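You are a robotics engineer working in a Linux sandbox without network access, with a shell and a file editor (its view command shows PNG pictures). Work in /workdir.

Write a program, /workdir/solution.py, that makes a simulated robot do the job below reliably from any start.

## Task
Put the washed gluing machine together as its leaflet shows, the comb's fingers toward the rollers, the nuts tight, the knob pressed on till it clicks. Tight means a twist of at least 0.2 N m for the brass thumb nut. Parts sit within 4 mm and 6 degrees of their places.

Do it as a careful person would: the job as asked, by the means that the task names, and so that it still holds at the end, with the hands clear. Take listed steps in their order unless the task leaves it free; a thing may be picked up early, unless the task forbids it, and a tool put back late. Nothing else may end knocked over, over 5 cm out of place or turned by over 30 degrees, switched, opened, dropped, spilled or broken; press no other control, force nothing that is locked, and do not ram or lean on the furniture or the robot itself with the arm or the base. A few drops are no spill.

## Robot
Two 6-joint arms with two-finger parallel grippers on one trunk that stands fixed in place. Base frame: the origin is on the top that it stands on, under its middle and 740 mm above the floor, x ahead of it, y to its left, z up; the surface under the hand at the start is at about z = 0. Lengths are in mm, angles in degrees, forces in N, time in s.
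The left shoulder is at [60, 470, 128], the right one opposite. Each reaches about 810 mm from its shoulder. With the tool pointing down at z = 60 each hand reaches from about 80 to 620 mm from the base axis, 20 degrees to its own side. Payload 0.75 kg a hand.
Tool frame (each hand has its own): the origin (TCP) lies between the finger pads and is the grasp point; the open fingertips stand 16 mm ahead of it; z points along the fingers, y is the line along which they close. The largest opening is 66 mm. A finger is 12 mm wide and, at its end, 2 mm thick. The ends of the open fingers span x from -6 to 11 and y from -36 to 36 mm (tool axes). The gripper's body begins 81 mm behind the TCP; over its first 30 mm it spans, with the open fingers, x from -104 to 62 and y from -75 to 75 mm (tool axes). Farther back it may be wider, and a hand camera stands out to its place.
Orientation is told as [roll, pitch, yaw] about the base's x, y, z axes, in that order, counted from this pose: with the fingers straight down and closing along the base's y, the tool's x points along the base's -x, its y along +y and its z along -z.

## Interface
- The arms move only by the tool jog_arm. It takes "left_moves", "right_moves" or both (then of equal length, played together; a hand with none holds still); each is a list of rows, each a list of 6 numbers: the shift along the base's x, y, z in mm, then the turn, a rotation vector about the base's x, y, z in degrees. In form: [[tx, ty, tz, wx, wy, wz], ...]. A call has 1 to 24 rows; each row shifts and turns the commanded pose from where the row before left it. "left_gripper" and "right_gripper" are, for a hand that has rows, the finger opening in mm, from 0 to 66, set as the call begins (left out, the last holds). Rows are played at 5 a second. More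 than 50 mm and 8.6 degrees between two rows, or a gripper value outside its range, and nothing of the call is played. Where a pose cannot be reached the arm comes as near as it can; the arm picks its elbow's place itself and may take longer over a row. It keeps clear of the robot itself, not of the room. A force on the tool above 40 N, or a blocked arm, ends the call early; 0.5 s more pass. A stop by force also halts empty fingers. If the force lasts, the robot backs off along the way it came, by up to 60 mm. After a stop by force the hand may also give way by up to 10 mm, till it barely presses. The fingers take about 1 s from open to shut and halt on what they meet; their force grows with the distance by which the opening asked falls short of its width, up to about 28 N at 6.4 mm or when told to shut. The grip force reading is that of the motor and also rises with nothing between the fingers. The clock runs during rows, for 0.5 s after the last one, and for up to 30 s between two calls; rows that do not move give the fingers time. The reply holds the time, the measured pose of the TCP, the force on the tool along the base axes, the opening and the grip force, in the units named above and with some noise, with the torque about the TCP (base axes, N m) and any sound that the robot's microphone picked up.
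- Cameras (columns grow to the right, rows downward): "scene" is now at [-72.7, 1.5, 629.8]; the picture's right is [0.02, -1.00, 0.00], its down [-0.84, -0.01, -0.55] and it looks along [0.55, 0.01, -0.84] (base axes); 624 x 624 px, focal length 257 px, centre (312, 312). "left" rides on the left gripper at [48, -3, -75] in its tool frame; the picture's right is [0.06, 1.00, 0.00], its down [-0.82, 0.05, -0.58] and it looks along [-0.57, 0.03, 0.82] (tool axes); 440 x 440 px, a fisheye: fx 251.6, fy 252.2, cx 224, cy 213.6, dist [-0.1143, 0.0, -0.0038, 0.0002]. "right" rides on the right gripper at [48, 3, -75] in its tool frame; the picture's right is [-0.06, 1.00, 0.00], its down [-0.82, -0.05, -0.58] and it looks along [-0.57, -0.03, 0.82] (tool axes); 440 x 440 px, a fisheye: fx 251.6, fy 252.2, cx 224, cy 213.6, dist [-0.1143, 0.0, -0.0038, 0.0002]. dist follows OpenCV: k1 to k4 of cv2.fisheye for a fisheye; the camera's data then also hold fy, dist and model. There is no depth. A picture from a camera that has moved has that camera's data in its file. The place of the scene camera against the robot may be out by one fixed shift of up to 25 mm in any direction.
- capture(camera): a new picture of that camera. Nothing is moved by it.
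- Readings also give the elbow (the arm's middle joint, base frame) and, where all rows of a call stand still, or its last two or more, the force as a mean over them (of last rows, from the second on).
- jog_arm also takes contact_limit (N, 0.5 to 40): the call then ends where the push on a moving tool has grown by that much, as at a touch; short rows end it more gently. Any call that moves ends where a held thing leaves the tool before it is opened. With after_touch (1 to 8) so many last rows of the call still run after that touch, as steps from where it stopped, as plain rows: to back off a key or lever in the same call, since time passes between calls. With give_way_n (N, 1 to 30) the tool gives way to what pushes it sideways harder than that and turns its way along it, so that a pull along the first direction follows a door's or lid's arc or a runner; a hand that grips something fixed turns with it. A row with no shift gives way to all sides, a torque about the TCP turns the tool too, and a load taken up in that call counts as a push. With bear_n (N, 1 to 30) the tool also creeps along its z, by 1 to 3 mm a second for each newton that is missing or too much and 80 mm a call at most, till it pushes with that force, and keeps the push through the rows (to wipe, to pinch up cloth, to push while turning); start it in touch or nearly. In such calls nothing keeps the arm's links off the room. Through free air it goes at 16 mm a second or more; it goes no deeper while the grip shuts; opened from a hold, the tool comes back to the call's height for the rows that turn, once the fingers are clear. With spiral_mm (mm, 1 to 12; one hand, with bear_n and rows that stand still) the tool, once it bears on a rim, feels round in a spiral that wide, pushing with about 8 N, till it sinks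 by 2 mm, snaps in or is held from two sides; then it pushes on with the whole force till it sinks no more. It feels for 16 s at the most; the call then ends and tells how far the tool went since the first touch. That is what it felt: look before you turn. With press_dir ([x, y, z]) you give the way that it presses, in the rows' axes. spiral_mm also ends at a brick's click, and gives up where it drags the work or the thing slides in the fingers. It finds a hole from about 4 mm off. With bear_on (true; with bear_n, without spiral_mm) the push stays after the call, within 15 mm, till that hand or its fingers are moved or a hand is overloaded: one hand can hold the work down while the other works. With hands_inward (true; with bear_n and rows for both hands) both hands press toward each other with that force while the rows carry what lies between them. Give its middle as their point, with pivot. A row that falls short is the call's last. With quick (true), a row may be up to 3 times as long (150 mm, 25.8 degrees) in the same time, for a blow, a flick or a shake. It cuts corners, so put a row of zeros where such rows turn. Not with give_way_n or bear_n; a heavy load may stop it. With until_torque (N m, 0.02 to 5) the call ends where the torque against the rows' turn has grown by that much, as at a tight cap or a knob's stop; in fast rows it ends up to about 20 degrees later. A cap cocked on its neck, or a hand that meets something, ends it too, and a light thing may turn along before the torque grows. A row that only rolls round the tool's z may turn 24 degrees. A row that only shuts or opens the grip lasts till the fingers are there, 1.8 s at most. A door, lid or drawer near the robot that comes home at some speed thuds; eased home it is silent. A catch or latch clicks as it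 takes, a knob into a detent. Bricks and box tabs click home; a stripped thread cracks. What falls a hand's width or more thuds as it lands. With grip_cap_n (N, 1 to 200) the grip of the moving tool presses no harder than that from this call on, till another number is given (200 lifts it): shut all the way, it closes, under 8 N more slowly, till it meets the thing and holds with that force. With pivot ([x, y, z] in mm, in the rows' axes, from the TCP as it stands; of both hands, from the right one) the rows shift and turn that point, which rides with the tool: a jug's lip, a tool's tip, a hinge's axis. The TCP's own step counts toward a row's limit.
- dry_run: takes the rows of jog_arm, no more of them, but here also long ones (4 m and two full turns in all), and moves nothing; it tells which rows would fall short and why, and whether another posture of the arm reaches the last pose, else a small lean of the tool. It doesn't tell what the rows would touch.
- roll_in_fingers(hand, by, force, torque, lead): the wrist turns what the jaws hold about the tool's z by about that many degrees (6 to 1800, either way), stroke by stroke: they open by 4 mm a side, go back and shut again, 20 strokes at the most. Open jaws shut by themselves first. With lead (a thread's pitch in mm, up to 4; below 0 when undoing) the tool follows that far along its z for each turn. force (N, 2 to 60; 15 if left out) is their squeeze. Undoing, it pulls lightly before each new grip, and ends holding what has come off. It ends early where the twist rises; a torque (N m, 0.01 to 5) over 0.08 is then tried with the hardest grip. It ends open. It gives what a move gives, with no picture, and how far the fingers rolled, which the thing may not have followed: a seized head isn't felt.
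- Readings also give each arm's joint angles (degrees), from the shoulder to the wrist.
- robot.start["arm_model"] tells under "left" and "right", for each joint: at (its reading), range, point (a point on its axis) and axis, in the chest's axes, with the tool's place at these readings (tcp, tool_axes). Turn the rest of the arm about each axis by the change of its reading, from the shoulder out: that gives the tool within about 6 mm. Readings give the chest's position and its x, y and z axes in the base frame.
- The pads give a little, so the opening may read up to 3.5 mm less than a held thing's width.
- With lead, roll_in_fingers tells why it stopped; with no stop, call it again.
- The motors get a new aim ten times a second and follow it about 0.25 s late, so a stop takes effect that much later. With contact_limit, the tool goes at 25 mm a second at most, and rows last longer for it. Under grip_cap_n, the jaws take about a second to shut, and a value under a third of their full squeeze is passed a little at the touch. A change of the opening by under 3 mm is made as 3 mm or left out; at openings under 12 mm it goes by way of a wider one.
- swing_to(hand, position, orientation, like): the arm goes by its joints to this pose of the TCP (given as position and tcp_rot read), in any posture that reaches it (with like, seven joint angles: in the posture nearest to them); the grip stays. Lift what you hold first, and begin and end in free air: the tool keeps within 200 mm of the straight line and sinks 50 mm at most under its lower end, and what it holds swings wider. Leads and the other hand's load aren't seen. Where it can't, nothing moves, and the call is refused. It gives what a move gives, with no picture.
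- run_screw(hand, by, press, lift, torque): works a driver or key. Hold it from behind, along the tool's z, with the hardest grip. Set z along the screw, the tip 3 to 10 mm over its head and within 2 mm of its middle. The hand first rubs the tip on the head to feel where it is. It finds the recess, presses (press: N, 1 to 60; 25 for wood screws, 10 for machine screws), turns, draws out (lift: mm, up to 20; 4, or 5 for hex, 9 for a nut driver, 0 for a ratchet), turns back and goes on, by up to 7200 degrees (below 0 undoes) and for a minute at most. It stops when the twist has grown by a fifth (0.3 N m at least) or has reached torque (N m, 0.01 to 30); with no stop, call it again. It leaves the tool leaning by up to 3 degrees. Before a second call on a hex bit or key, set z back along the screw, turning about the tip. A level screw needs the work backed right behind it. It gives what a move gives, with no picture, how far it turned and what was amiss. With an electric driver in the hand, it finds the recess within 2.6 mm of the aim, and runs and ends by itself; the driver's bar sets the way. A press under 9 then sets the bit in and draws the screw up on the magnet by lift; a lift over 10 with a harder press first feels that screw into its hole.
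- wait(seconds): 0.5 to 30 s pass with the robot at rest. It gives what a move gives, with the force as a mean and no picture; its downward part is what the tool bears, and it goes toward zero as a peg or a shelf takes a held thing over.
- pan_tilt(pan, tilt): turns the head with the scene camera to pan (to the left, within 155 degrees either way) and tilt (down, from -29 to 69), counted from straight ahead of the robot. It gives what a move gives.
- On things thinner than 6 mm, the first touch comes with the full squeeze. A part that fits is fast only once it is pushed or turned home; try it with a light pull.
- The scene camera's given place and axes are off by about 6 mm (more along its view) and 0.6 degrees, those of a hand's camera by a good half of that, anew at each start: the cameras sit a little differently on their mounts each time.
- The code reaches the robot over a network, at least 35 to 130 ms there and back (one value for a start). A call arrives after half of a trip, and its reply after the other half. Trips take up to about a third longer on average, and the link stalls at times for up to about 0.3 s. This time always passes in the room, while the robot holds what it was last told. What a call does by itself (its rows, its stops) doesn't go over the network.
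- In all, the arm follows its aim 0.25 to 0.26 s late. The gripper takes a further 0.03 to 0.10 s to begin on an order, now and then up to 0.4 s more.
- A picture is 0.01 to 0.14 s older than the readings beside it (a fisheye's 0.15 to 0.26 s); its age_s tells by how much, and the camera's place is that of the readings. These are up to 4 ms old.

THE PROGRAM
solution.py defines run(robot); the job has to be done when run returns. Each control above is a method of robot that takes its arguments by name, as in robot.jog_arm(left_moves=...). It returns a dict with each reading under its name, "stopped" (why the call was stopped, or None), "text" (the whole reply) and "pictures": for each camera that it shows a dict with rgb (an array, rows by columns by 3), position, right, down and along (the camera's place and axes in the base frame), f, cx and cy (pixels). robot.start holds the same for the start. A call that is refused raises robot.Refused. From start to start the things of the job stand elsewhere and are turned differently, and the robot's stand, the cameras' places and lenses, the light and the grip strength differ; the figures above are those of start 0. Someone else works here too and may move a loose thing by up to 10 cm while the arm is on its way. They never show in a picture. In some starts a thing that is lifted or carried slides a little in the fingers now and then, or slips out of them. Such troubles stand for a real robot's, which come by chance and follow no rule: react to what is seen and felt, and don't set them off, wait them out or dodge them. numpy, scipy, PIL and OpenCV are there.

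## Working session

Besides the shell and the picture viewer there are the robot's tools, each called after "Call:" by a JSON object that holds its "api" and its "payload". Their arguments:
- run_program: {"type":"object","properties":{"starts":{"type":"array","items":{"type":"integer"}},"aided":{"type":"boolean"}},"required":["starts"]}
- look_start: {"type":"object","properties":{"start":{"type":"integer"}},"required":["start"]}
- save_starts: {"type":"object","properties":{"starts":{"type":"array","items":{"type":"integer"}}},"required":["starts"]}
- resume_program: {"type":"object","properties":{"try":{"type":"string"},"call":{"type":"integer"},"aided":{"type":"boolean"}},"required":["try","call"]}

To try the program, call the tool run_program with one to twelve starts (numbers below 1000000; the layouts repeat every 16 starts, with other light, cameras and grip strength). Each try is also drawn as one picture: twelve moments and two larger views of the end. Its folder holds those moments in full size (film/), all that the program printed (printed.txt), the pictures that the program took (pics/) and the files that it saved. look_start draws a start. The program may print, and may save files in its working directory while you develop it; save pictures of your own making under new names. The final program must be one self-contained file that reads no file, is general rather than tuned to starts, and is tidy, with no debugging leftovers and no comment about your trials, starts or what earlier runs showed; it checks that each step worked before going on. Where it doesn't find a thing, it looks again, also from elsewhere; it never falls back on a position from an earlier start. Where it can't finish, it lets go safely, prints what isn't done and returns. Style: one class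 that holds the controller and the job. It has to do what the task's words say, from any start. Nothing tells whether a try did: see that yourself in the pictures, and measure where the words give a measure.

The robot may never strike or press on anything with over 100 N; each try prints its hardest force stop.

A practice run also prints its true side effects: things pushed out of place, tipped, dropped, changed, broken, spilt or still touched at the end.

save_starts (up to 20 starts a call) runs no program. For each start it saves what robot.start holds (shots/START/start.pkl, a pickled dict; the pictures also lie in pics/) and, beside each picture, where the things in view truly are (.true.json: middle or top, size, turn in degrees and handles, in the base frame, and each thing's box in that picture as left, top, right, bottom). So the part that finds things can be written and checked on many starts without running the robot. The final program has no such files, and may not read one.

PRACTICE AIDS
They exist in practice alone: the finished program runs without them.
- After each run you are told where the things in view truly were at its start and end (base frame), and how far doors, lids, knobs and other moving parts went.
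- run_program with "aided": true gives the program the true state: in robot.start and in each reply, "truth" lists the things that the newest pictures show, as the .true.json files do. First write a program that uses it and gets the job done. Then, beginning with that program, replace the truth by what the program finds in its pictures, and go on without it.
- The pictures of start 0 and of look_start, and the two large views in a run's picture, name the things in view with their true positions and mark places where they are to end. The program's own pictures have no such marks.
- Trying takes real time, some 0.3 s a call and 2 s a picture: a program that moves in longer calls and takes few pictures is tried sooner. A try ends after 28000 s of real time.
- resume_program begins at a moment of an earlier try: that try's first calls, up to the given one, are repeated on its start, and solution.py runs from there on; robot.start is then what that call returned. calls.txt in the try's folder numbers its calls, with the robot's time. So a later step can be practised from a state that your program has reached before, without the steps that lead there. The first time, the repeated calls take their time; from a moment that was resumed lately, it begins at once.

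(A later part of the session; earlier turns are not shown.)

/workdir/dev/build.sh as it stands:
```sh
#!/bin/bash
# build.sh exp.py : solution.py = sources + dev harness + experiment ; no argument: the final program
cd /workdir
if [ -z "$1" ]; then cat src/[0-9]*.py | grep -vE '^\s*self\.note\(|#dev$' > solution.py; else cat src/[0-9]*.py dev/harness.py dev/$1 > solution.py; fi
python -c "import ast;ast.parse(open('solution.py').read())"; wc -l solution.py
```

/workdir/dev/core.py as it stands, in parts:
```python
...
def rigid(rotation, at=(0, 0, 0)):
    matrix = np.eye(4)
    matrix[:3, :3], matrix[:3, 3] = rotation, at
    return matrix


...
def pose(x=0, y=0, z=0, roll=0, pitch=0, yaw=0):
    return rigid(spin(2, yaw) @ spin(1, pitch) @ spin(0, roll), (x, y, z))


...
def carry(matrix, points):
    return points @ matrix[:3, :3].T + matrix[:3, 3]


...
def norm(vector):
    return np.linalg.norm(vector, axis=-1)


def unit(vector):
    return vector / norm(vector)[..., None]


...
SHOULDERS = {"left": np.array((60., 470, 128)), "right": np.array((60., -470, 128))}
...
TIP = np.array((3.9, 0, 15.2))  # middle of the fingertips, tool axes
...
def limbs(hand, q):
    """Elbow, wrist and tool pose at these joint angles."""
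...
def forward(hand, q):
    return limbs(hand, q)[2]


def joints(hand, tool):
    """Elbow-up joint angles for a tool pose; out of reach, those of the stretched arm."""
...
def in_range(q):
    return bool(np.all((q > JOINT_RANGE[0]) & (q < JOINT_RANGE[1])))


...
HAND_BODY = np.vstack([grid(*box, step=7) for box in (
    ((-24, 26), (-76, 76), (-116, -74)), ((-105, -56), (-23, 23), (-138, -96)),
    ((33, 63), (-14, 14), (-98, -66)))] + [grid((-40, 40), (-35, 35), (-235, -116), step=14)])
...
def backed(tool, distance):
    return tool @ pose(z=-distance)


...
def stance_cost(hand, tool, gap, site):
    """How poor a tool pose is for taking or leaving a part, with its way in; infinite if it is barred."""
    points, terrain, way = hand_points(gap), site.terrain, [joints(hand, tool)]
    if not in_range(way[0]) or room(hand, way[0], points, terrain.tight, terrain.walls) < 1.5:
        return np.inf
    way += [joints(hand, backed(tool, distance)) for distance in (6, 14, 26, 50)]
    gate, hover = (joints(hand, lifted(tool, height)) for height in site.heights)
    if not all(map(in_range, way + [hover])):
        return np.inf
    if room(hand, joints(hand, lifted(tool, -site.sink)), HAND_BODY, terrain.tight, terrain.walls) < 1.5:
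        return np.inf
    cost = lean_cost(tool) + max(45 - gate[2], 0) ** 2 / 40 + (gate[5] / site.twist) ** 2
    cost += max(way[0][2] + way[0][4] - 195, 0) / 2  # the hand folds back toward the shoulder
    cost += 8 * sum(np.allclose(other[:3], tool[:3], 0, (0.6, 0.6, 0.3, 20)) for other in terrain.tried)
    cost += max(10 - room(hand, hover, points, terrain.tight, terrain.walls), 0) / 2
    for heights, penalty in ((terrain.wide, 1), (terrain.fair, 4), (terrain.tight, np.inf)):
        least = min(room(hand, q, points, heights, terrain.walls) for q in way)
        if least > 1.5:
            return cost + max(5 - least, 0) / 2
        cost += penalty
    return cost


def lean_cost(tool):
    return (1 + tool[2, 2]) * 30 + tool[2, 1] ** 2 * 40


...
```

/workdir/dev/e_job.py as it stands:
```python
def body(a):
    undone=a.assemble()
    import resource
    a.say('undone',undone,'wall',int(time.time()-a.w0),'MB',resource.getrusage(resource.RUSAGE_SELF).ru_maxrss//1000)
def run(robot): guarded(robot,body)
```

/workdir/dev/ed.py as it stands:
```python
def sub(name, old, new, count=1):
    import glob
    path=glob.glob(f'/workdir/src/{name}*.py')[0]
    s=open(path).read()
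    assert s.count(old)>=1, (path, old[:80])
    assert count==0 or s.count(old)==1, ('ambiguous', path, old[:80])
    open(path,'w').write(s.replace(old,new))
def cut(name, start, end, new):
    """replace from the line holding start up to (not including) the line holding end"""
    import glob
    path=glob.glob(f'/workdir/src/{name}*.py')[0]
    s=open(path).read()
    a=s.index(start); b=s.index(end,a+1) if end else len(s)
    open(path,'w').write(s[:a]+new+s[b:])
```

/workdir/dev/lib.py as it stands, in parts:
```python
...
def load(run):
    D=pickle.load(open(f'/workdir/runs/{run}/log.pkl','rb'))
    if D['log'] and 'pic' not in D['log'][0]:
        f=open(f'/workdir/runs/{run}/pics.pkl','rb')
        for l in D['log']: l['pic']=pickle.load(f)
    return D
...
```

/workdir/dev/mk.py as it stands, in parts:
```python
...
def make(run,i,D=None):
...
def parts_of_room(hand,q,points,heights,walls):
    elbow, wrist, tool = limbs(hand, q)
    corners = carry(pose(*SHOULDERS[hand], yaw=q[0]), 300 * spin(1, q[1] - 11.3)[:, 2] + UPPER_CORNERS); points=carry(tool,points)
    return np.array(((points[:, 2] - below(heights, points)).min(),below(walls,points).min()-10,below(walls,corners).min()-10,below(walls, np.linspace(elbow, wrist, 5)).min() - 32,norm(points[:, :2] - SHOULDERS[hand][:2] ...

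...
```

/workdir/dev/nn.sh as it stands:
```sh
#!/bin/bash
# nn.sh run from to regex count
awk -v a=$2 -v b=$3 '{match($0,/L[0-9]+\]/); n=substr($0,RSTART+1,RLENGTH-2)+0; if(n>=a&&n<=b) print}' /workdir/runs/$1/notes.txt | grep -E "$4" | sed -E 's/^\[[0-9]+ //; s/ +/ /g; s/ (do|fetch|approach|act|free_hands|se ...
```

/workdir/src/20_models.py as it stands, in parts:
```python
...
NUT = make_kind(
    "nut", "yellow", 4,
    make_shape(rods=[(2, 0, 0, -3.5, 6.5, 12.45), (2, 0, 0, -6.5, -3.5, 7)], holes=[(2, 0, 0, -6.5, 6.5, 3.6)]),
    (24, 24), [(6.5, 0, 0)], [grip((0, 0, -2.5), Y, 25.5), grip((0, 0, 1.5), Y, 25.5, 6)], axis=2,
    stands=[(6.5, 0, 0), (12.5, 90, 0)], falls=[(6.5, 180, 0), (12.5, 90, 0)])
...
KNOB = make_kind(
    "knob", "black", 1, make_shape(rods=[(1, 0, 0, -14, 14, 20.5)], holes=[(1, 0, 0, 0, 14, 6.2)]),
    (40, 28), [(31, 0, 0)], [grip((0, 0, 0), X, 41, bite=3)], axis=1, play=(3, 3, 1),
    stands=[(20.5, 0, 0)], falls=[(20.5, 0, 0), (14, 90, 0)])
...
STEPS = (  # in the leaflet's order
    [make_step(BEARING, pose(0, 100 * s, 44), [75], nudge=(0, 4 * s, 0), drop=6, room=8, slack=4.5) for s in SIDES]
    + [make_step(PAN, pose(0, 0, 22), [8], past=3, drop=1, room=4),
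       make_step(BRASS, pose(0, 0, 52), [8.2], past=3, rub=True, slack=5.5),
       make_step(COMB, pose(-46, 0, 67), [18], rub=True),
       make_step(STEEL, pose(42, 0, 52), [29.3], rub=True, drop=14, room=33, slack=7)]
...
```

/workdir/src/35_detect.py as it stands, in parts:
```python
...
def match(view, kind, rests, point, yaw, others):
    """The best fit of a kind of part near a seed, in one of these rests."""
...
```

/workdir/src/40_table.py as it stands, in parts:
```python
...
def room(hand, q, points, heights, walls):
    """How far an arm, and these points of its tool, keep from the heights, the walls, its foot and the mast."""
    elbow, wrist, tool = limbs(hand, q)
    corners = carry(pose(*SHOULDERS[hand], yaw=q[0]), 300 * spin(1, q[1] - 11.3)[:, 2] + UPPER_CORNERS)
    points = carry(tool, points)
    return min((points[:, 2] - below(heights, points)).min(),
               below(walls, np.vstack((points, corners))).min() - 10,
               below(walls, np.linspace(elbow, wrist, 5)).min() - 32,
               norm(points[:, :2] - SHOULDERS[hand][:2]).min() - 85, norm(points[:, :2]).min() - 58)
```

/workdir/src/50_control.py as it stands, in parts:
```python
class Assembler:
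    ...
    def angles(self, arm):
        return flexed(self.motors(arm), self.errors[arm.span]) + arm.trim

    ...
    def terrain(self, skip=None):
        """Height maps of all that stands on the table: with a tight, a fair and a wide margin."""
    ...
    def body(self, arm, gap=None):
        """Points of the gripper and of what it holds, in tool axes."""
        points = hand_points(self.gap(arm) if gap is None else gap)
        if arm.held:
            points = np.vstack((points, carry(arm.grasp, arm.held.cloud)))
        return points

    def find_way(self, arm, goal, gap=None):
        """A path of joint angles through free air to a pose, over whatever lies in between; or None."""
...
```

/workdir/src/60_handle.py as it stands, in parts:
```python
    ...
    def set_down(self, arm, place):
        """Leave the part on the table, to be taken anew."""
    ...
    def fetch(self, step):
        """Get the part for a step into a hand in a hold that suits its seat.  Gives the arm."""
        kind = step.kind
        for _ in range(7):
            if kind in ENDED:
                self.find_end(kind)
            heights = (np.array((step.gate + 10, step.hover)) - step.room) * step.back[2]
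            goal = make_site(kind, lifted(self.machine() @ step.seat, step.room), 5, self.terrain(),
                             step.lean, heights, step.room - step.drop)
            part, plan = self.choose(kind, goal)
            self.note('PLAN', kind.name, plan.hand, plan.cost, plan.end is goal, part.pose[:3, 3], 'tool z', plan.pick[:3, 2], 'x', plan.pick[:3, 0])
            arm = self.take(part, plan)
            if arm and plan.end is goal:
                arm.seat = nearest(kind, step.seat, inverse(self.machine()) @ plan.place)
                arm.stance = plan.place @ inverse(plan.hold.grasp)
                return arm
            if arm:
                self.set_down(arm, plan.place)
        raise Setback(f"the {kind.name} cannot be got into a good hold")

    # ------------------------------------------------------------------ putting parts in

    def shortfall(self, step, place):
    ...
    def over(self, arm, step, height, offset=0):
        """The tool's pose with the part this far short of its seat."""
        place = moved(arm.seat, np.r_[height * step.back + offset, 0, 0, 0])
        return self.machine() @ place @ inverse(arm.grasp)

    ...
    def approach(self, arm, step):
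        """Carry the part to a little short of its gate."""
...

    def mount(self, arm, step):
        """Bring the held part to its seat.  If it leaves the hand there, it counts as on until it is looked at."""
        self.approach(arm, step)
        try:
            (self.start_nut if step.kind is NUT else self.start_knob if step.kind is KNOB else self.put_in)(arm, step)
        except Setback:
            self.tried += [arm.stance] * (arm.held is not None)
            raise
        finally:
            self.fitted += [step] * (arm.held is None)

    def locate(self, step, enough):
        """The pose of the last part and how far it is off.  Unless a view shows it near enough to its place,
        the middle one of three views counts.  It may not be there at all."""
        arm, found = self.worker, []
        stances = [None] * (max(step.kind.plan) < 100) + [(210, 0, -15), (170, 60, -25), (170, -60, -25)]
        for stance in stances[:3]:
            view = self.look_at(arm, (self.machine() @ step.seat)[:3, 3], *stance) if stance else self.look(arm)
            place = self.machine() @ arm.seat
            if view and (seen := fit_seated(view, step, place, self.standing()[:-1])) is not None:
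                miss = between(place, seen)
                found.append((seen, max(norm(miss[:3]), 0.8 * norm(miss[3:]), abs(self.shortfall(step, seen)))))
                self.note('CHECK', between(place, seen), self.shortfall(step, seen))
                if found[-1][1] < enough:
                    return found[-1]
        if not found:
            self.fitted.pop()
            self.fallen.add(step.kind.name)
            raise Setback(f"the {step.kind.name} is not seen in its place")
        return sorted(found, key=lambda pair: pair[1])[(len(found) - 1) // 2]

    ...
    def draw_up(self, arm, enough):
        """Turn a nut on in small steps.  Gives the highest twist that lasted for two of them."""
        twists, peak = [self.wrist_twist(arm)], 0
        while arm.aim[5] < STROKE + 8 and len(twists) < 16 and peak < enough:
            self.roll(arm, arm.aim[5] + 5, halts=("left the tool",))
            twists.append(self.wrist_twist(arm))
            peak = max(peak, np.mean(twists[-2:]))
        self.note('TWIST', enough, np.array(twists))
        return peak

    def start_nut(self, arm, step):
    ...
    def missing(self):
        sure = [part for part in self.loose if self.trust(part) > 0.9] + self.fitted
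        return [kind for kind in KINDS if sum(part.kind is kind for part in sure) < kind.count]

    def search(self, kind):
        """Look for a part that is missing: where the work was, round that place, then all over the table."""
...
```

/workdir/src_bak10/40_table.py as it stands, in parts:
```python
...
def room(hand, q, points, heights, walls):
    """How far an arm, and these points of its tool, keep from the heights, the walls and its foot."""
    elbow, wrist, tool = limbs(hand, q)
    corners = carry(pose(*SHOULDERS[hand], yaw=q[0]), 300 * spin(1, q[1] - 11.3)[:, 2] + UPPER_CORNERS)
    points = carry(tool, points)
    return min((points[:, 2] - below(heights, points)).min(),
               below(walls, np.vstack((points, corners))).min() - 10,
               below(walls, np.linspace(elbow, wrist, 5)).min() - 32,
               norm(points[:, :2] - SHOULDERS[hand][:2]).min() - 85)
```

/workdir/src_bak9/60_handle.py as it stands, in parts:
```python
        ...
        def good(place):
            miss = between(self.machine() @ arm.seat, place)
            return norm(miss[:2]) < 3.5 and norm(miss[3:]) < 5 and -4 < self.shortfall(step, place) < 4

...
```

```bash
cd /workdir/dev; cat > t9.py <<'E'
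from mk import *
import re
# postures at which the robot's body was met, and the most folded postures that passed
bad=[]; good=[]
for d in sorted(glob.glob('/workdir/runs/04[2-4]_*')):
    run=d.split('/')[-1]; D=pickle.load(open(d+'/log.pkl','rb')); lines=open(d+'/notes.txt').read().split('\n')
    for k,line in enumerate(lines):
        m=re.match(r'\[\d+ \d+s L(\d+)\] (.*)',line)
        if not m: continue
        i=int(m[1])
        if 'PLAN' in line:
            v=[np.array(x.split(),float) for x in re.findall(r'\[([-\d. ]+)\]',m[2])]; hand='right' if ' right ' in line else 'left'
            z,x=unit(v[1]),unit(v[2]); T=rigid(np.c_[x,np.cross(z,x),z],v[0]); T[:3,3]-=T[:3,:3]@TIP; plan=(joints(hand,T),v[0],run,hand,T); 
        if m[2].startswith('gap'): good.append(plan)
        if 'SETBACK' in line and 'robot\'s body' in line and 'grab' in line: bad.append(plan)
def f(p):
    e,w,T=limbs(p[3],p[0]); s=SHOULDERS[p[3]]; P=carry(T,HAND_BODY)
    u=unit(e-s); d=norm(np.cross(P-s,u))
    return '%s q %s wrist r %.0f z %.0f tcp r %.0f body r %.0f upper %.0f'%(p[2][4:],p[0].round(),norm((w-s)[:2]),w[2],norm((T[:3,3]-s)[:2]),norm((P-s)[:,:2]).min(),d.min())
np.set_printoptions(precision=0,floatmode='fixed')
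print('BAD'); [print(f(p)) for p in bad]
print('GOOD'); [print(f(p)) for p in sorted(good,key=lambda p:-p[0][2])[:22]]
E
python t9.py
```

```text
BAD
start78 q [ 35.  -1. 139.  12.  57.  27.] wrist r 196 z 209 tcp r 150 body r 103 upper 103
start85 q [ 31.  -2. 140.  13.  57.  29.] wrist r 190 z 211 tcp r 144 body r 95 upper 94
start85 q [  33.   -3.  141.   13.   58. -149.] wrist r 184 z 212 tcp r 139 body r 90 upper 88
start104 q [   8.   -3.  140.   17.   55. -140.] wrist r 187 z 214 tcp r 157 body r 90 upper 88
start200 q [  5.  -1. 139.  17.  55.  37.] wrist r 193 z 211 tcp r 161 body r 95 upper 94
start200 q [   6.   -3.  140.   17.   57. -140.] wrist r 190 z 214 tcp r 155 body r 90 upper 89
start200 q [  4.  -2. 139.  17.  56.  37.] wrist r 193 z 212 tcp r 158 body r 93 upper 92
start200 q [   6.   -3.  140.   17.   56. -140.] wrist r 188 z 212 tcp r 155 body r 89 upper 87
start203 q [ 44.  -7. 142.  10.  51.  34.] wrist r 175 z 219 tcp r 156 body r 96 upper 91
start203 q [  48.   -8.  143.    8.   52. -141.] wrist r 171 z 221 tcp r 151 body r 90 upper 86
start203 q [ 49.  -6. 140.   5.  53.  41.] wrist r 183 z 222 tcp r 157 body r 98 upper 96
start206 q [ 45.  -6. 142.   6.  52.  26.] wrist r 175 z 217 tcp r 149 body r 100 upper 96
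GOOD
start207 q [ 50.   2. 146. -79.  26. -62.] wrist r 170 z 179 tcp r 264 body r 109 upper 107
start90 q [-34. -10. 144.   0.  46.  -4.] wrist r 162 z 221 tcp r 162 body r 98 upper 90
start202 q [-34. -10. 144.   0.  46.  11.] wrist r 163 z 221 tcp r 163 body r 99 upper 90
start74 q [-33. -10. 144.  -0.  46.  12.] wrist r 165 z 221 tcp r 163 body r 99 upper 91
start84 q [-27.  -9. 143.   0.  46. -27.] wrist r 167 z 220 tcp r 167 body r 106 upper 98
start74 q [-10.  -9. 143.   0.  46.   1.] wrist r 168 z 223 tcp r 168 body r 105 upper 97
start202 q [-11.  -9. 143.   1.  46.   0.] wrist r 168 z 223 tcp r 168 body r 105 upper 97
start91 q [ 45.  -7. 143.   9.  51.  35.] wrist r 173 z 217 tcp r 155 body r 94 upper 89
start74 q [ 60.  -8. 142.   0.  46.   0.] wrist r 171 z 221 tcp r 171 body r 108 upper 101
start90 q [ 60.  -8. 142.   0.  46.  -0.] wrist r 172 z 221 tcp r 172 body r 109 upper 102
start74 q [ -61.   -4.  142.  -59.   18. -100.] wrist r 177 z 210 tcp r 286 body r 114 upper 120
start85 q [ 27.  -8. 142.   1.  46.  27.] wrist r 171 z 222 tcp r 172 body r 111 upper 104
start202 q [ 60.  -8. 142.   0.  46.   0.] wrist r 172 z 221 tcp r 172 body r 109 upper 102
start206 q [ 53.  -6. 141.  -1.  53.  -7.] wrist r 180 z 218 tcp r 150 body r 97 upper 93
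start78 q [ 53.  -6. 141.  -1.  53.  -7.] wrist r 180 z 218 tcp r 150 body r 97 upper 93
start78 q [  8.  -6. 141.   0.  46.   3.] wrist r 181 z 223 tcp r 181 body r 118 upper 113
start206 q [  8.  -6. 141.   0.  46.   3.] wrist r 182 z 223 tcp r 182 body r 118 upper 113
start203 q [ 63.  -5. 140.  -6.  53. -26.] wrist r 184 z 220 tcp r 157 body r 109 upper 106
start78 q [103.  -6. 140.   0.  46. -77.] wrist r 183 z 223 tcp r 183 body r 103 upper 100
start206 q [103.  -6. 140.   0.  46. -77.] wrist r 183 z 223 tcp r 183 body r 104 upper 100
start79 q [  6.  -5. 140.   0.  45.   6.] wrist r 185 z 221 tcp r 185 body r 121 upper 117
start206 q [ 69.  -5. 140.   4.  53.  18.] wrist r 186 z 220 tcp r 157 body r 104 upper 101
```

```bash
cd /workdir/dev; cat >> t9.py <<'E'
print()
def g(p,pt):
    T=p[4]; s=SHOULDERS[p[3]]; P=carry(T,np.array([pt,(pt[0],-pt[1],pt[2])],float)); return norm((P-s)[:,:2]).min()
near=[p for p in good if norm((p[4][:3,3]-SHOULDERS[p[3]])[:2])<200]
res=[]
for pt in itertools.product((-30,-15,0,15,30),(0,20,40,60,80),(20,0,-30,-60,-90,-120)):
    b=np.array([g(p,pt) for p in bad]); a=np.array([g(p,pt) for p in near])
    res.append(((a[:,None]<b[None]).mean(),pt,np.sort(b).round(),np.sort(a)[:12].round()))
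for r in sorted(res,key=lambda r:r[0])[:5]: print(r)
print(len(near))
E
python t9.py | tail -7
```

```text
(np.float64(0.06884057971014493), (0, 20, -120), array([148., 152., 154., 155., 156., 157., 157., 158., 158., 161., 163., 164.]), array([152., 158., 159., 159., 159., 161., 161., 162., 162., 163., 163., 164.]))
(np.float64(0.07246376811594203), (0, 20, -90), array([144., 145., 150., 150., 150., 151., 151., 152., 154., 155., 157., 157.]), array([149., 150., 150., 152., 153., 154., 155., 159., 159., 161., 161., 162.]))
(np.float64(0.07427536231884058), (-30, 0, -90), array([140., 141., 155., 156., 157., 185., 186., 186., 188., 190., 190., 191.]), array([181., 182., 183., 184., 186., 187., 187., 192., 192., 192., 193., 193.]))
(np.float64(0.07971014492753623), (-15, 0, -60), array([143., 147., 157., 158., 158., 167., 169., 172., 173., 174., 175., 176.]), array([164., 165., 167., 170., 171., 172., 173., 174., 174., 176., 177., 177.]))
(np.float64(0.08152173913043478), (-30, 0, -60), array([135., 139., 152., 153., 153., 177., 182., 182., 183., 184., 185., 186.]), array([170., 172., 174., 179., 180., 181., 181., 187., 189., 189., 189., 190.]))
46
```

```bash
cd /workdir/dev; cat > t10.py <<'E'
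from mk import *
a,arm,l,D=make('044_start204',29)
print(l['held'],l['tool'][:3,3]); step=STEPS[0]
ter=a.terrain()
arm.seat=step.seat
for yaw in (0,180):
    arm.seat=step.seat@pose(yaw=yaw); goal=a.over(arm,step,step.hover); q=joints('right',goal)
    print(yaw,goal[:3,3],goal[:3,2],q,in_range(q),parts_of_room('right',q,a.body(arm),ter.tight,ter.walls), a.find_way(arm,goal) is not None)
q0=a.angles(arm); print(q0,parts_of_room('right',q0,a.body(arm),ter.tight,ter.walls))
im=np.dstack([np.uint8(ter.walls<0)*200,np.uint8(a.bare)*150,np.uint8(np.clip(ter.tight*3,0,255))])[::-1,::-1]
cv2.imwrite('/tmp/a.png',cv2.resize(im[...,::-1],None,fx=.5,fy=.5))
E
python t10.py; ./nn.sh 044_start204 26 33 "." 30 170
```

```text
('bearing', array([[ 0.99,  0.00,  0.16,  4.59],
       [ 0.00, -1.00,  0.00,  0.00],
       [ 0.16,  0.00, -0.99, 14.25],
       [ 0.00,  0.00,  0.00,  1.00]])) [  40.98 -244.66   71.23]
0 [193.99  50.57 168.36] [ 0.16 -0.00 -0.99] [  78.84   49.68   32.71   -8.87   95.78 -102.20] True [ 36.00  39.13 276.06  94.95 369.02] False
180 [207.51  50.57 168.36] [-0.16  0.00 -0.99] [ 71.05  58.39  16.67   8.93 107.68  73.57] True [ 36.00 101.00 251.56 151.75 379.15] True
[ 98.41   1.74 121.87  -4.44  66.10 -21.10] [ 49.63  88.00  84.00 148.00  90.57]
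224s L26] CENSUS bea(42,-244,1.6) bea(77,-80,1.6) beav(250,-372,1.6) beav(175,-267,1.6) bra(45,201,1.5) cap(240,-456,1.5) cap(305,-275,1.5) com(293,233,1.7) kno(314,-193,
224s L26] ===== 0 bearing
224s L26] PLAN bearing right 7.23 True [ 42.34 -243.51 7.77] tool z [ 0.09 -0.13 -0.99] x [ 0.52 -0.84 0.16]
236s L27] scan [array([-0.10, 0.02, -1.94, 0.07, 0.09, -0.36])]
236s L27] refit 0.75 [-0.14 0.27 -1.31 0.52 0.23 0.01]
243s L27] line_up 2 [ 0.64 -0.13 -0.52] [ 0.32 0.15 -0.31]
243s L28] refit 0.69 [ 0.46 -0.13 1.45 -0.91 -0.04 0.12]
244s L28] miss [-0.69 0.49 0.95 0.43 -0.45 -0.30]
246s L28] gap 18.2 32.8
248s L29] hold 0.73 99 [-0.09 0.46 -2.04 -0.16 1.46 -0.13] frame 0.75 113
248s L29] SETBACK no free way for the right arm
254s L30] hold 0.72 100 [ 0.06 0.03 -0.15 -0.08 0.04 0.06] frame 0.76 113
256s L31] hold 0.72 100 [ 0.09 0.09 -0.22 -0.18 -0.42 0.11] frame 0.71 110
260s L31] set [ 1.76 0.56 -0.25 0.07 0.03 -0.27]
270s L33] ===== 0 bearing
270s L33] PLAN bearing right 3.37 True [ 44.36 -243.04 7.09] tool z [ 0.08 -0.15 -0.99] x [ 0.52 -0.84 0.17]
```

View /tmp/a.png

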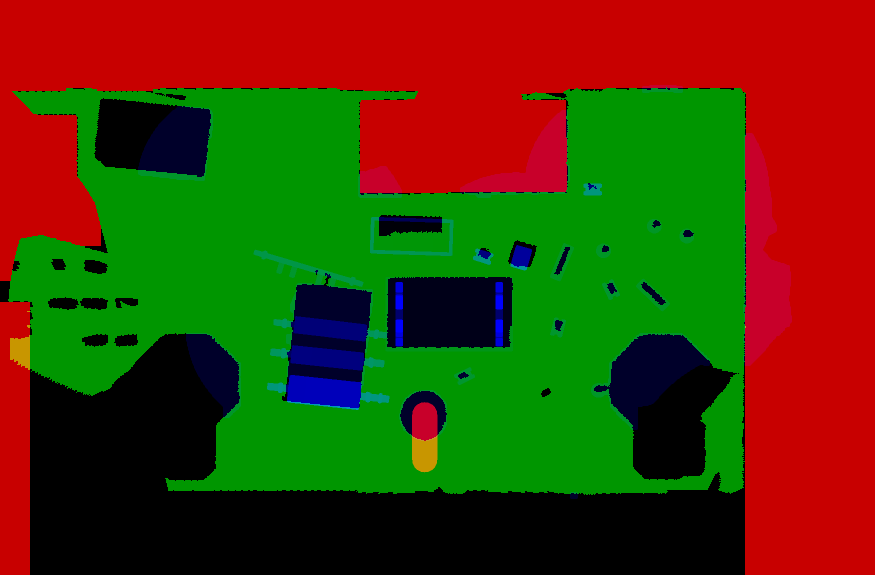

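```bash
cd /workdir/dev; python - <<'E'
from ed import *
sub('40',''' - 85, norm(points[:, :2]).min() - 58)''',''' - 85)''')
sub('40','keep from the heights, the walls, its foot and the mast."""','keep from the heights, the walls and its foot."""')
sub('45','''    cost = lean_cost(tool) + max(45 - gate[2], 0) ** 2 / 40 + (gate[5] / site.twist) ** 2
    cost += max(way[0][2] + way[0][4] - 195, 0) / 2  # the hand folds back toward the shoulder
''','''    cost = lean_cost(tool) + crowding(hand, way[0]) + max(45 - gate[2], 0) ** 2 / 40 + (gate[5] / site.twist) ** 2
''')
sub('45','''def lean_cost(tool):''','''def crowding(hand, q):
    """What speaks against a posture that brings the hand near the mast or folds it back toward its shoulder."""
    tool = forward(hand, q)
    if norm(carry(tool, HAND_BODY)[:, :2]).min() < 58:
        return np.inf
    return max(q[2] + q[4] - 195, 0) / 2 + max(176 - norm(backed(tool, 105)[:2, 3] - SHOULDERS[hand][:2]), 0) / 2


def lean_cost(tool):''')
cut('60','    def mount(self, arm, step):','    def locate(','''    def mount(self, arm, step):
        """Bring the held part to its seat.  If it leaves the hand there, it counts as on until it is looked at."""
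        finish, arrived = {NUT.name: self.start_nut, KNOB.name: self.start_knob}.get(step.kind.name, self.put_in), False
        try:
            self.approach(arm, step)
            arrived = True
            finish(arm, step)
        except Setback:
            self.tried += [arm.stance] * (arm.held is not None)
            raise
        finally:
            self.fitted += [step] * (arrived and arm.held is None)

''')
sub('60','''        finish, arrived = {NUT.name: self.start_nut, KNOB.name: self.start_knob}.get(step.kind.name, self.put_in), False
''','''        finish = self.start_nut if step.kind is NUT else self.start_knob if step.kind is KNOB else self.put_in
        arrived = False
''')
E
python t10.py | tail -3; grep -B7 -A6 "no steel roller is seen" ../runs/044_start201/notes.txt | sed -E 's/ +/ /g' | cut -c1-170; grep -B7 -A6 "no bearing is seen" ../runs/044_start207/notes.txt | sed -E 's/ +/ /g'| cut -c1-170;  grep -B5 -A3 "comb does not lie" ../runs/044_start203/notes.txt | sed -E 's/ +/ /g'| cut -c1-170
```

```text
0 [193.99  50.57 168.36] [ 0.16 -0.00 -0.99] [  78.84   49.68   32.71   -8.87   95.78 -102.20] True [ 36.00  39.13 276.06  94.95 369.02] True
180 [207.51  50.57 168.36] [-0.16  0.00 -0.99] [ 71.05  58.39  16.67   8.93 107.68  73.57] True [ 36.00 101.00 251.56 151.75 379.15] True
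[ 98.41   1.74 121.87  -4.44  66.10 -21.10] [ 49.63  88.00  84.00 148.00  90.57]
[182 414s L60] hold 0.64 338 [-0.03 -0.04 0.14 0.09 -0.22 -0.04] frame 0.82 179
[182 414s L60] PECK False [0.00 0.00 0.00] [-0.24 0.86 8.56 -0.46 -0.28 -0.07] short -8.54 [0.7, -0.8, 1.4]
[184 415s L61] hold 0.65 336 [ 0.11 0.07 -0.46 -0.01 0.89 0.05] frame 0.77 165
[184 415s L61] LOW [-0.33 0.11 0.12 0.27 -0.10 -0.06] short 0.64 [1.1, -1.4, 6.7]
[189 424s L62] CHECK [-0.23 -0.22 -0.02 0.13 -0.66 0.13] 0.39
[189 424s L62] DONE 5 call 189 wall 553
[189 424s L62] ===== 5 steel roller
[189 424s L62] SETBACK no steel roller is seen within reach do:2056 fetch:1742 choose:1731
[193 436s L63] ===== 5 steel roller
[193 436s L63] PLAN steel roller left 5.74 True [362.41 297.13 22.58] tool z [ 0.08 -0.30 -0.95] x [-0.24 0.92 -0.31]
[195 447s L64] scan [array([ 5.48, -20.24, -2.04, 3.48, 0.92, -0.00])]
[195 447s L64] PLAN steel roller left 6.08 True [367.89 276.89 20.55] tool z [ 0.06 -0.24 -0.97] x [-0.25 0.94 -0.25]
[197 455s L65] scan [array([-4.99, 17.40, -0.57, -6.45, -1.75, 0.69])]
[197 455s L65] PLAN steel roller left 16.92 False [362.90 294.29 19.98] tool z [ 0.01 -0.05 -1.00] x [-0.27 0.96 -0.05]
[438 1003s L133] hold 0.74 106 [ 0.09 -0.10 -0.16 0.33 -1.04 0.05] frame 0.73 346
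[438 1003s L133] PECK False [0.00 0.00 0.00] [-0.15 -0.81 8.87 -0.12 -1.08 -0.08] short -7.81 [0.2, -0.6, -0.2]
[440 1004s L134] hold 0.73 97 [ 0.17 0.01 -0.23 0.19 0.76 -0.23] frame 0.73 310
[440 1004s L134] LOW [-0.41 -0.16 1.14 -0.39 -0.57 0.13] short 1.36 [1.2, -1.3, 8.6]
[444 1008s L135] CHECK [ 0.15 -0.51 0.35 -1.11 0.17 -0.09] 0.59
[444 1008s L135] DONE 10 call 444 wall 1434
[444 1008s L135] ===== 10 bearing
[444 1008s L135] SETBACK no bearing is seen within reach do:2056 fetch:1742 choose:1731
[508 1168s L162] ===== 10 bearing
[508 1168s L162] PLAN bearing right 181.23 False [ 255.01 -430.14 7.57] tool z [-0.63 0.32 -0.71] x [-0.63 0.33 0.70]
[511 1186s L163] scan [array([ 0.25, 0.03, -0.36, -0.69, -0.19, 0.37])]
[511 1186s L163] refit 0.8 [-0.13 0.08 -0.29 -0.00 0.03 -0.00]
[513 1193s L163] line_up 1 [-0.71 -0.02 -0.22] [ 0.38 -0.12 -0.01]
[514 1193s L164] refit 0.73 [-0.32 -0.01 -0.75 0.08 0.04 -0.33]
[166 388s L56] PLAN comb left 5.33 True [493.94 181.80 8.76] tool z [-0.02 -0.30 -0.95] x [ 0.05 0.95 -0.30]
[169 397s L57] scan [array([-2.58, 0.63, 1.03, 0.23, 5.72, -0.29])]
[169 397s L57] refit 0.7 [-0.00 0.07 0.14 0.06 0.06 0.00]
[172 404s L57] line_up 2 [ 0.86 -0.16 -2.08] [-0.56 -0.12 0.01]
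[173 404s L58] refit 0.01 [ 0.27 0.21 -0.72 -0.73 0.71 0.51]
[173 404s L58] SETBACK the comb does not lie where it was seen do:2056 fetch:1744 take:1650 grab:1612 refit:1592
[177 414s L59] ===== 4 comb
[177 414s L59] PLAN comb left 2.16 True [440.50 256.73 9.60] tool z [ 0.00 -0.15 -0.99] x [-0.01 0.99 -0.15]
[179 429s L60] scan [array([-1.17, 0.50, 0.13, -0.61, 10.55, -0.17])]
```

```bash
cd /workdir/dev; grep -E "CENSUS|PLAN bearing|SETBACK|=====.*bearing" ../runs/044_start207/notes.txt | sed -E 's/ +/ /g; s/tool z.*//' | cut -c1-150 | head -30; echo; ./nn.sh 044_start201 62 80 "PLAN|scan|refit|miss|gap|set|SETB|CHECK" 30 150; python - <<'E'
from mk import *
D=load('044_start201')
for i,l in enumerate(D['log'][:72]):
    f=[(T[:3,3].round(),round(q,2)) for n,T,q in l.get('found',[]) if n=='steel roller']; k=[T[:3,3].round() for n,T in l['things'] if n=='steel roller']
    if 'found' in l and (f or 43<i): print(i,l['hand'],'known',k,'found',f)
E
```

```text
[59 195s L25] CENSUS beav(299,-334,1.7) bea(332,-457,1.4) bea(393,-218,1.6) beav(325,-247,1.7) bra(134,217,1.7) cap(163,-8,1.4) cap(184,-306,1.4) com(
[59 195s L25] ===== 0 bearing
[59 195s L25] PLAN bearing right 10.42 True [ 332.30 -457.40 7.97] 
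[61 205s L26] PLAN bearing right 14.07 True [ 392.92 -218.07 7.64] 
[92 260s L34] ===== 1 bearing
[92 260s L34] PLAN bearing right 175.91 False [ 325.33 -246.62 7.85] 
[112 323s L39] PLAN bearing right 176.63 False [ 298.83 -333.59 7.66] 
[133 388s L44] PLAN bearing right 0.37 False [192.00 -50.73 16.80] 
[151 445s L49] PLAN bearing right 35.77 False [ 189.70 -213.86 14.97] 
[172 499s L54] PLAN bearing right 2.3 True [ 190.24 -209.64 7.97] 
[397 908s L121] ===== 9 bearing
[397 908s L121] PLAN bearing right 41.35 False [131.11 39.57 15.95] 
[418 967s L127] PLAN bearing left 5.66 True [170.31 -90.60 7.00] 
[444 1008s L135] ===== 10 bearing
[444 1008s L135] SETBACK no bearing is seen within reach do:2056 fetch:1742 choose:1731
[508 1168s L162] ===== 10 bearing
[508 1168s L162] PLAN bearing right 181.23 False [ 255.01 -430.14 7.57] 
[528 1214s L167] PLAN bearing right 0.35 False [150.68 -98.46 14.82] 
[548 1262s L172] PLAN bearing right 34.83 False [ 150.64 -220.82 15.74] 
[566 1298s L177] PLAN bearing right 2.59 True [ 150.20 -100.33 6.88] 
[749 1590s L214] SETBACK the left arm was halted: stopped in row 1 (left hand): the force on the tool passed its limit at 40 N (the readings are from 

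424s L62] CHECK [-0.23 -0.22 -0.02 0.13 -0.66 0.13] 0.39
424s L62] SETBACK no steel roller is seen within reach
436s L63] PLAN steel roller left 5.74 True [362.41 297.13 22.58] tool z [ 0.08 -0.30 -0.95] x [-0.24 0.92 -0.31]
447s L64] scan [array([ 5.48, -20.24, -2.04, 3.48, 0.92, -0.00])]
447s L64] PLAN steel roller left 6.08 True [367.89 276.89 20.55] tool z [ 0.06 -0.24 -0.97] x [-0.25 0.94 -0.25]
455s L65] scan [array([-4.99, 17.40, -0.57, -6.45, -1.75, 0.69])]
455s L65] PLAN steel roller left 16.92 False [362.90 294.29 19.98] tool z [ 0.01 -0.05 -1.00] x [-0.27 0.96 -0.05]
464s L66] scan [array([-0.54, 3.62, -3.10, -2.21, -0.61, 0.12])]
464s L66] refit 0.46 [ 0.09 -0.30 1.22 -0.47 -0.13 -0.09]
476s L67] refit 0.56 [ 0.36 -0.77 6.48 4.57 1.26 -0.34]
482s L68] refit 0.56 [ 0.27 -0.10 0.11 0.05 0.01 -0.17]
484s L68] miss [-0.16 -0.06 -0.64 -0.56 -0.13 -0.32]
486s L68] gap 29.2 32.5
500s L70] set [ 0.24 0.10 1.07 -0.27 0.11 0.32]
504s L71] PLAN steel roller right 0.85 True [156.65 39.94 15.37] tool z [-0.09 0.01 -1.00] x [ 0.00 -1.00 -0.01]
516s L72] scan [array([ 0.63, 0.68, -1.60, -0.78, -0.00, 0.08])]
516s L72] refit 0.59 [-0.01 -0.02 0.07 0.06 0.00 -0.00]
530s L73] refit 0.62 [-0.05 0.16 0.13 -0.21 -0.00 0.01]
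532s L73] miss [ 0.44 -0.95 -0.48 0.12 -0.07 0.13]
533s L73] gap 28.9 33.2
562s L79] CHECK [ 1.00 -1.03 -1.82 -0.20 -0.00 -0.49] -1.43
562s L79] PLAN spacer left 4.21 True [ 184.65 -117.60 20.95] tool z [-0.10 -0.30 -0.95] x [ 0.35 0.88 -0.32]
573s L80] scan [array([-1.71, -0.40, 0.39, 0.52, 0.86, -0.59])]
573s L80] refit 0.76 [ 0.01 0.06 0.11 -0.11 0.07 -0.03]
10 left known [] found [(array([368.00, 298.00,  24.00]), np.float64(1.25))]
11 left known [array([368.00, 298.00,  24.00])] found [(array([427.00, 314.00,  23.00]), np.float64(1.14))]
14 left known [array([368.00, 298.00,  24.00]), array([427.00, 314.00,  23.00])] found [(array([367.00, 296.00,  18.00]), np.float64(1.24))]
47 left known [array([367.00, 296.00,  18.00])] found []
48 left known [array([367.00, 296.00,  18.00])] found []
55 left known [array([367.00, 296.00,  18.00])] found []
63 left known [] found [(array([362.00, 297.00,  23.00]), np.float64(1.25))]
64 left known [array([362.00, 297.00,  23.00])] found [(array([368.00, 277.00,  21.00]), np.float64(1.2))]
65 left known [array([368.00, 277.00,  21.00])] found [(array([363.00, 294.00,  20.00]), np.float64(1.37))]
66 left known [array([363.00, 294.00,  20.00])] found [(array([362.00, 298.00,  17.00]), np.float64(1.31))]
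71 left known [array([160.00,  40.00,  15.00])] found [(array([157.00,  40.00,  15.00]), np.float64(1.14))]
```

```bash
cd /workdir/dev; cat v.py; python v.py 044_start201 "[14,63,64,66]" 1.2 4 "(0,440,0,440)"
```

```text
"""v.py run 'idx list' [scale cols crop]: looks with overlays"""
from lib import *
run=sys.argv[1]; D=load(run); idx=eval(sys.argv[2]); sc=float(sys.argv[3]) if len(sys.argv)>3 else 1.5; cols=int(sys.argv[4]) if len(sys.argv)>4 else 3
crop=eval(sys.argv[5]) if len(sys.argv)>5 else (0,330,0,440); plain=len(sys.argv)>6
ims=[]
for i in idx:
    l=D['log'][i]; v=view_of(l); items=[]
    if l['held']: items.append((KIND[l['held'][0]].shape,l['tool']@l.get('grasp',l['held'][1])))
    items+=[(FRAME,l['machine'])]+[(KIND[n].shape,l['machine']@T) for n,T in l.get('fitted',[])]
    items+=[(KIND[n].shape,T) for n,T,q in l.get('found',[])]
    im=show(v,[] if plain else items,sc); r0,r1,c0,c1=[int(c*sc) for c in crop]; ims.append(im[r0:r1,c0:c1])
mont(ims,cols,'/tmp/a.png',[f"{i} {D['log'][i]['tag']}" for i in idx])
```

View /tmp/a.png

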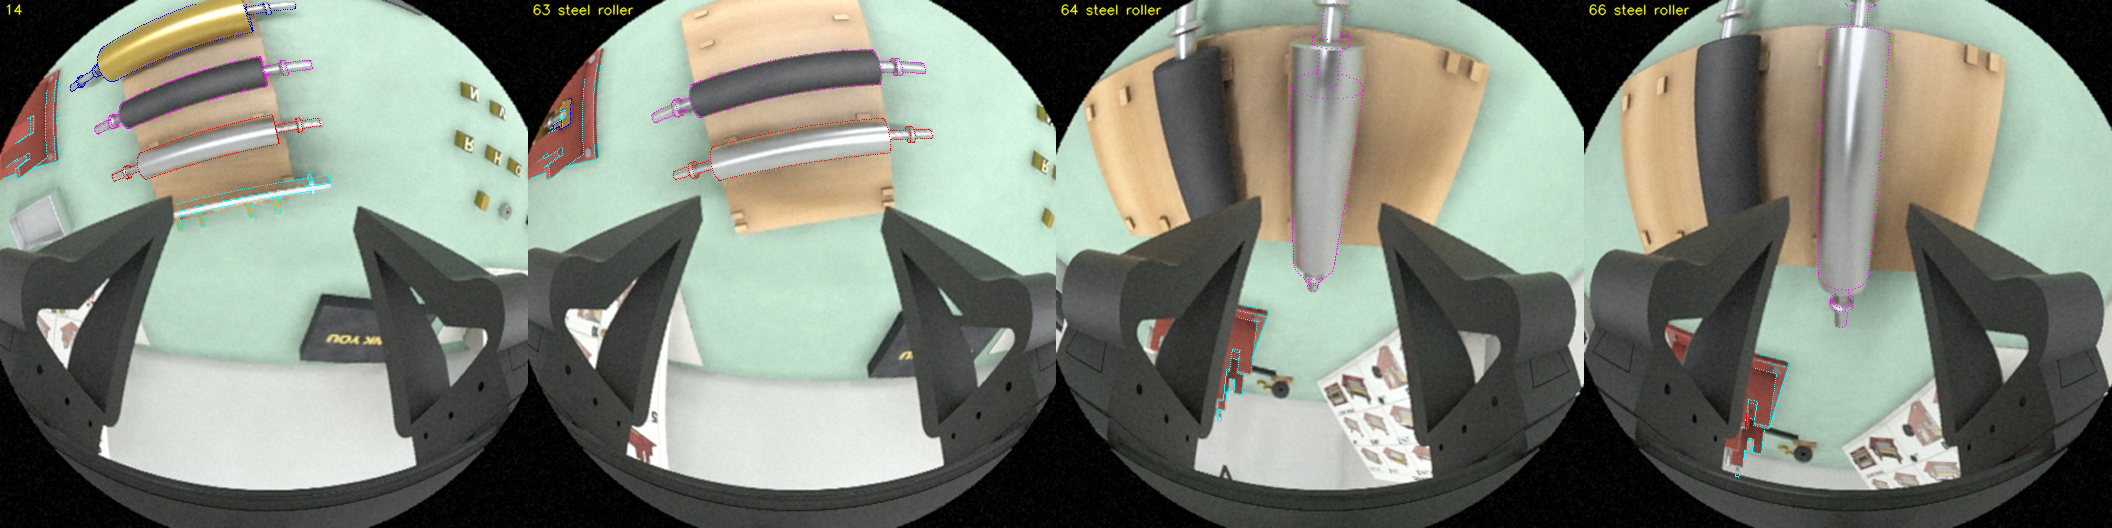

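```bash
cd /workdir/dev; python - <<'E'
from ed import *
sub('60','''            if arm:
                self.set_down(arm, plan.place)
''','''            if arm:
                self.set_down(arm, plan.place)
            elif kind in self.missing():
                self.search(kind)
''')
E
./nn.sh 044_start207 205 222 "IDLE|TWIST|STOP|SETB|=====|PECK|PLAN|DONE" 30 170; grep -c "" ../runs/044_start207/calls.txt; sed -n 738,750p ../runs/044_start207/calls.txt | cut -c1-150;  grep -B12 -A3 "swung round" ../runs/044_start200/notes.txt | sed -E 's/ +/ /g'| cut -c1-150
```

```text
1455s L207] PECK False [0.00 0.00 0.00] [ 0.11 0.30 7.11 1.10 0.42 -0.23] short -4.13 [0.5, 0.2, 10.9]
1583s L214] IDLE 7 0.08
1590s L214] STOP stopped in row 1 (left hand): the force on the tool passed its limit at 40 N (the readings
1590s L214] SETBACK the left arm was halted: stopped in row 1 (left hand): the force on the tool passed its limit at 40 N (the readings are from after the stop); the comm
1597s L215] ===== 13 nut
1610s L217] IDLE 1 0.1
1613s L217] TWIST 0.39 [-0.17 0.20 0.35 0.41 0.50]
1618s L217] DONE 14 call 771 wall 1956
1618s L217] ===== 14 nut
1618s L217] PLAN nut right 17.08 False [ 301.52 -378.65 6.68] tool z [ 0.00 0.01 -1.00] x [-0.87 -0.50 -0.01]
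1128
738 1579.2 s jog_arm
739 1580.6 s jog_arm
740 1583.3 s jog_arm
741 1584.1 s jog_arm
742 1584.8 s jog_arm
743 1585.6 s jog_arm
744 1586.4 s jog_arm
745 1587.1 s jog_arm
746 1587.9 s jog_arm
747 1588.7 s jog_arm
748 1589.4 s jog_arm
749 1590.5 s jog_arm
750 1592.0 s jog_arm
[1115 2358s L274] hold 0.70 71 [ 0.37 0.20 -0.55 0.07 -2.47 -0.00] frame 0.00 0
[1118 2366s L275] hold 0.71 71 [ 0.10 -0.06 -0.07 0.14 4.70 0.01] frame 0.79 298
[1120 2368s L276] hold 0.77 71 [-0.14 0.05 0.16 0.19 -0.08 -0.01] frame 0.76 339
[1122 2372s L276] line_up 2 [-0.53 0.17 0.39] [-0.01 0.06 -0.02]
[1124 2373s L277] hold 0.80 70 [ 0.05 -0.03 -0.30 0.07 3.99 0.02] frame 0.76 349
[1124 2373s L277] PECK False [0.00 0.00 0.00] [ 1.04 1.17 11.08 -3.26 0.77 0.08] short 0.3 [0.6, -0.2, 14.0]
[1127 2379s L277] line_up 2 [-0.52 0.25 -0.91] [ 0.17 0.09 -0.16]
[1129 2380s L278] hold 0.76 71 [ 0.33 0.04 -0.55 -0.11 5.16 0.05] frame 0.73 373
[1129 2380s L278] PECK False [0.00 0.00 0.00] [ 0.96 0.40 10.85 -4.44 1.08 0.32] short 0.33 [-0.4, -1.6, 13.5]
[1132 2385s L278] line_up 2 [-0.04 0.57 -0.15] [ 0.26 -0.06 -0.34]
[1134 2387s L279] hold 0.78 68 [ 0.05 0.05 -0.12 -0.01 3.73 0.02] frame 0.72 390
[1134 2387s L279] PECK False [0.55 0.05 0.00] [ 0.93 1.15 10.33 -3.14 0.73 0.41] short -0.48 [-0.6, -1.4, 12.6]
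[1135 2388s L279] SETBACK the nut has swung round in the fingers do:2056 mount:1843 start_nut:1907 insert:1812 peck:1781 check_hold:1767
[1137 2389s L280] hold 0.75 68 [ 0.16 -0.01 -0.33 -0.25 0.01 0.07] frame 0.73 385
[1140 2397s L281] hold 0.78 68 [-0.02 -0.03 0.04 -0.02 -0.32 0.01] frame 0.00 0
[1142 2401s L281] set [ 1.86 -0.42 -0.57 0.14 -0.44 0.16]
```

```bash
cd /workdir/dev; python - <<'E'
from ed import *
sub('60','''            peak = max(peak, np.mean(twists[-2:]))
''','''            peak = max(peak, np.mean(twists[-2:]))
            if norm(self.reading[arm.hand + "_contact_force"]) > 28:  # held off its middle, it pushes the hand aside
                break
''')
E
cd ..; dev/build.sh e_job.py
```

```text
2208 solution.py
```

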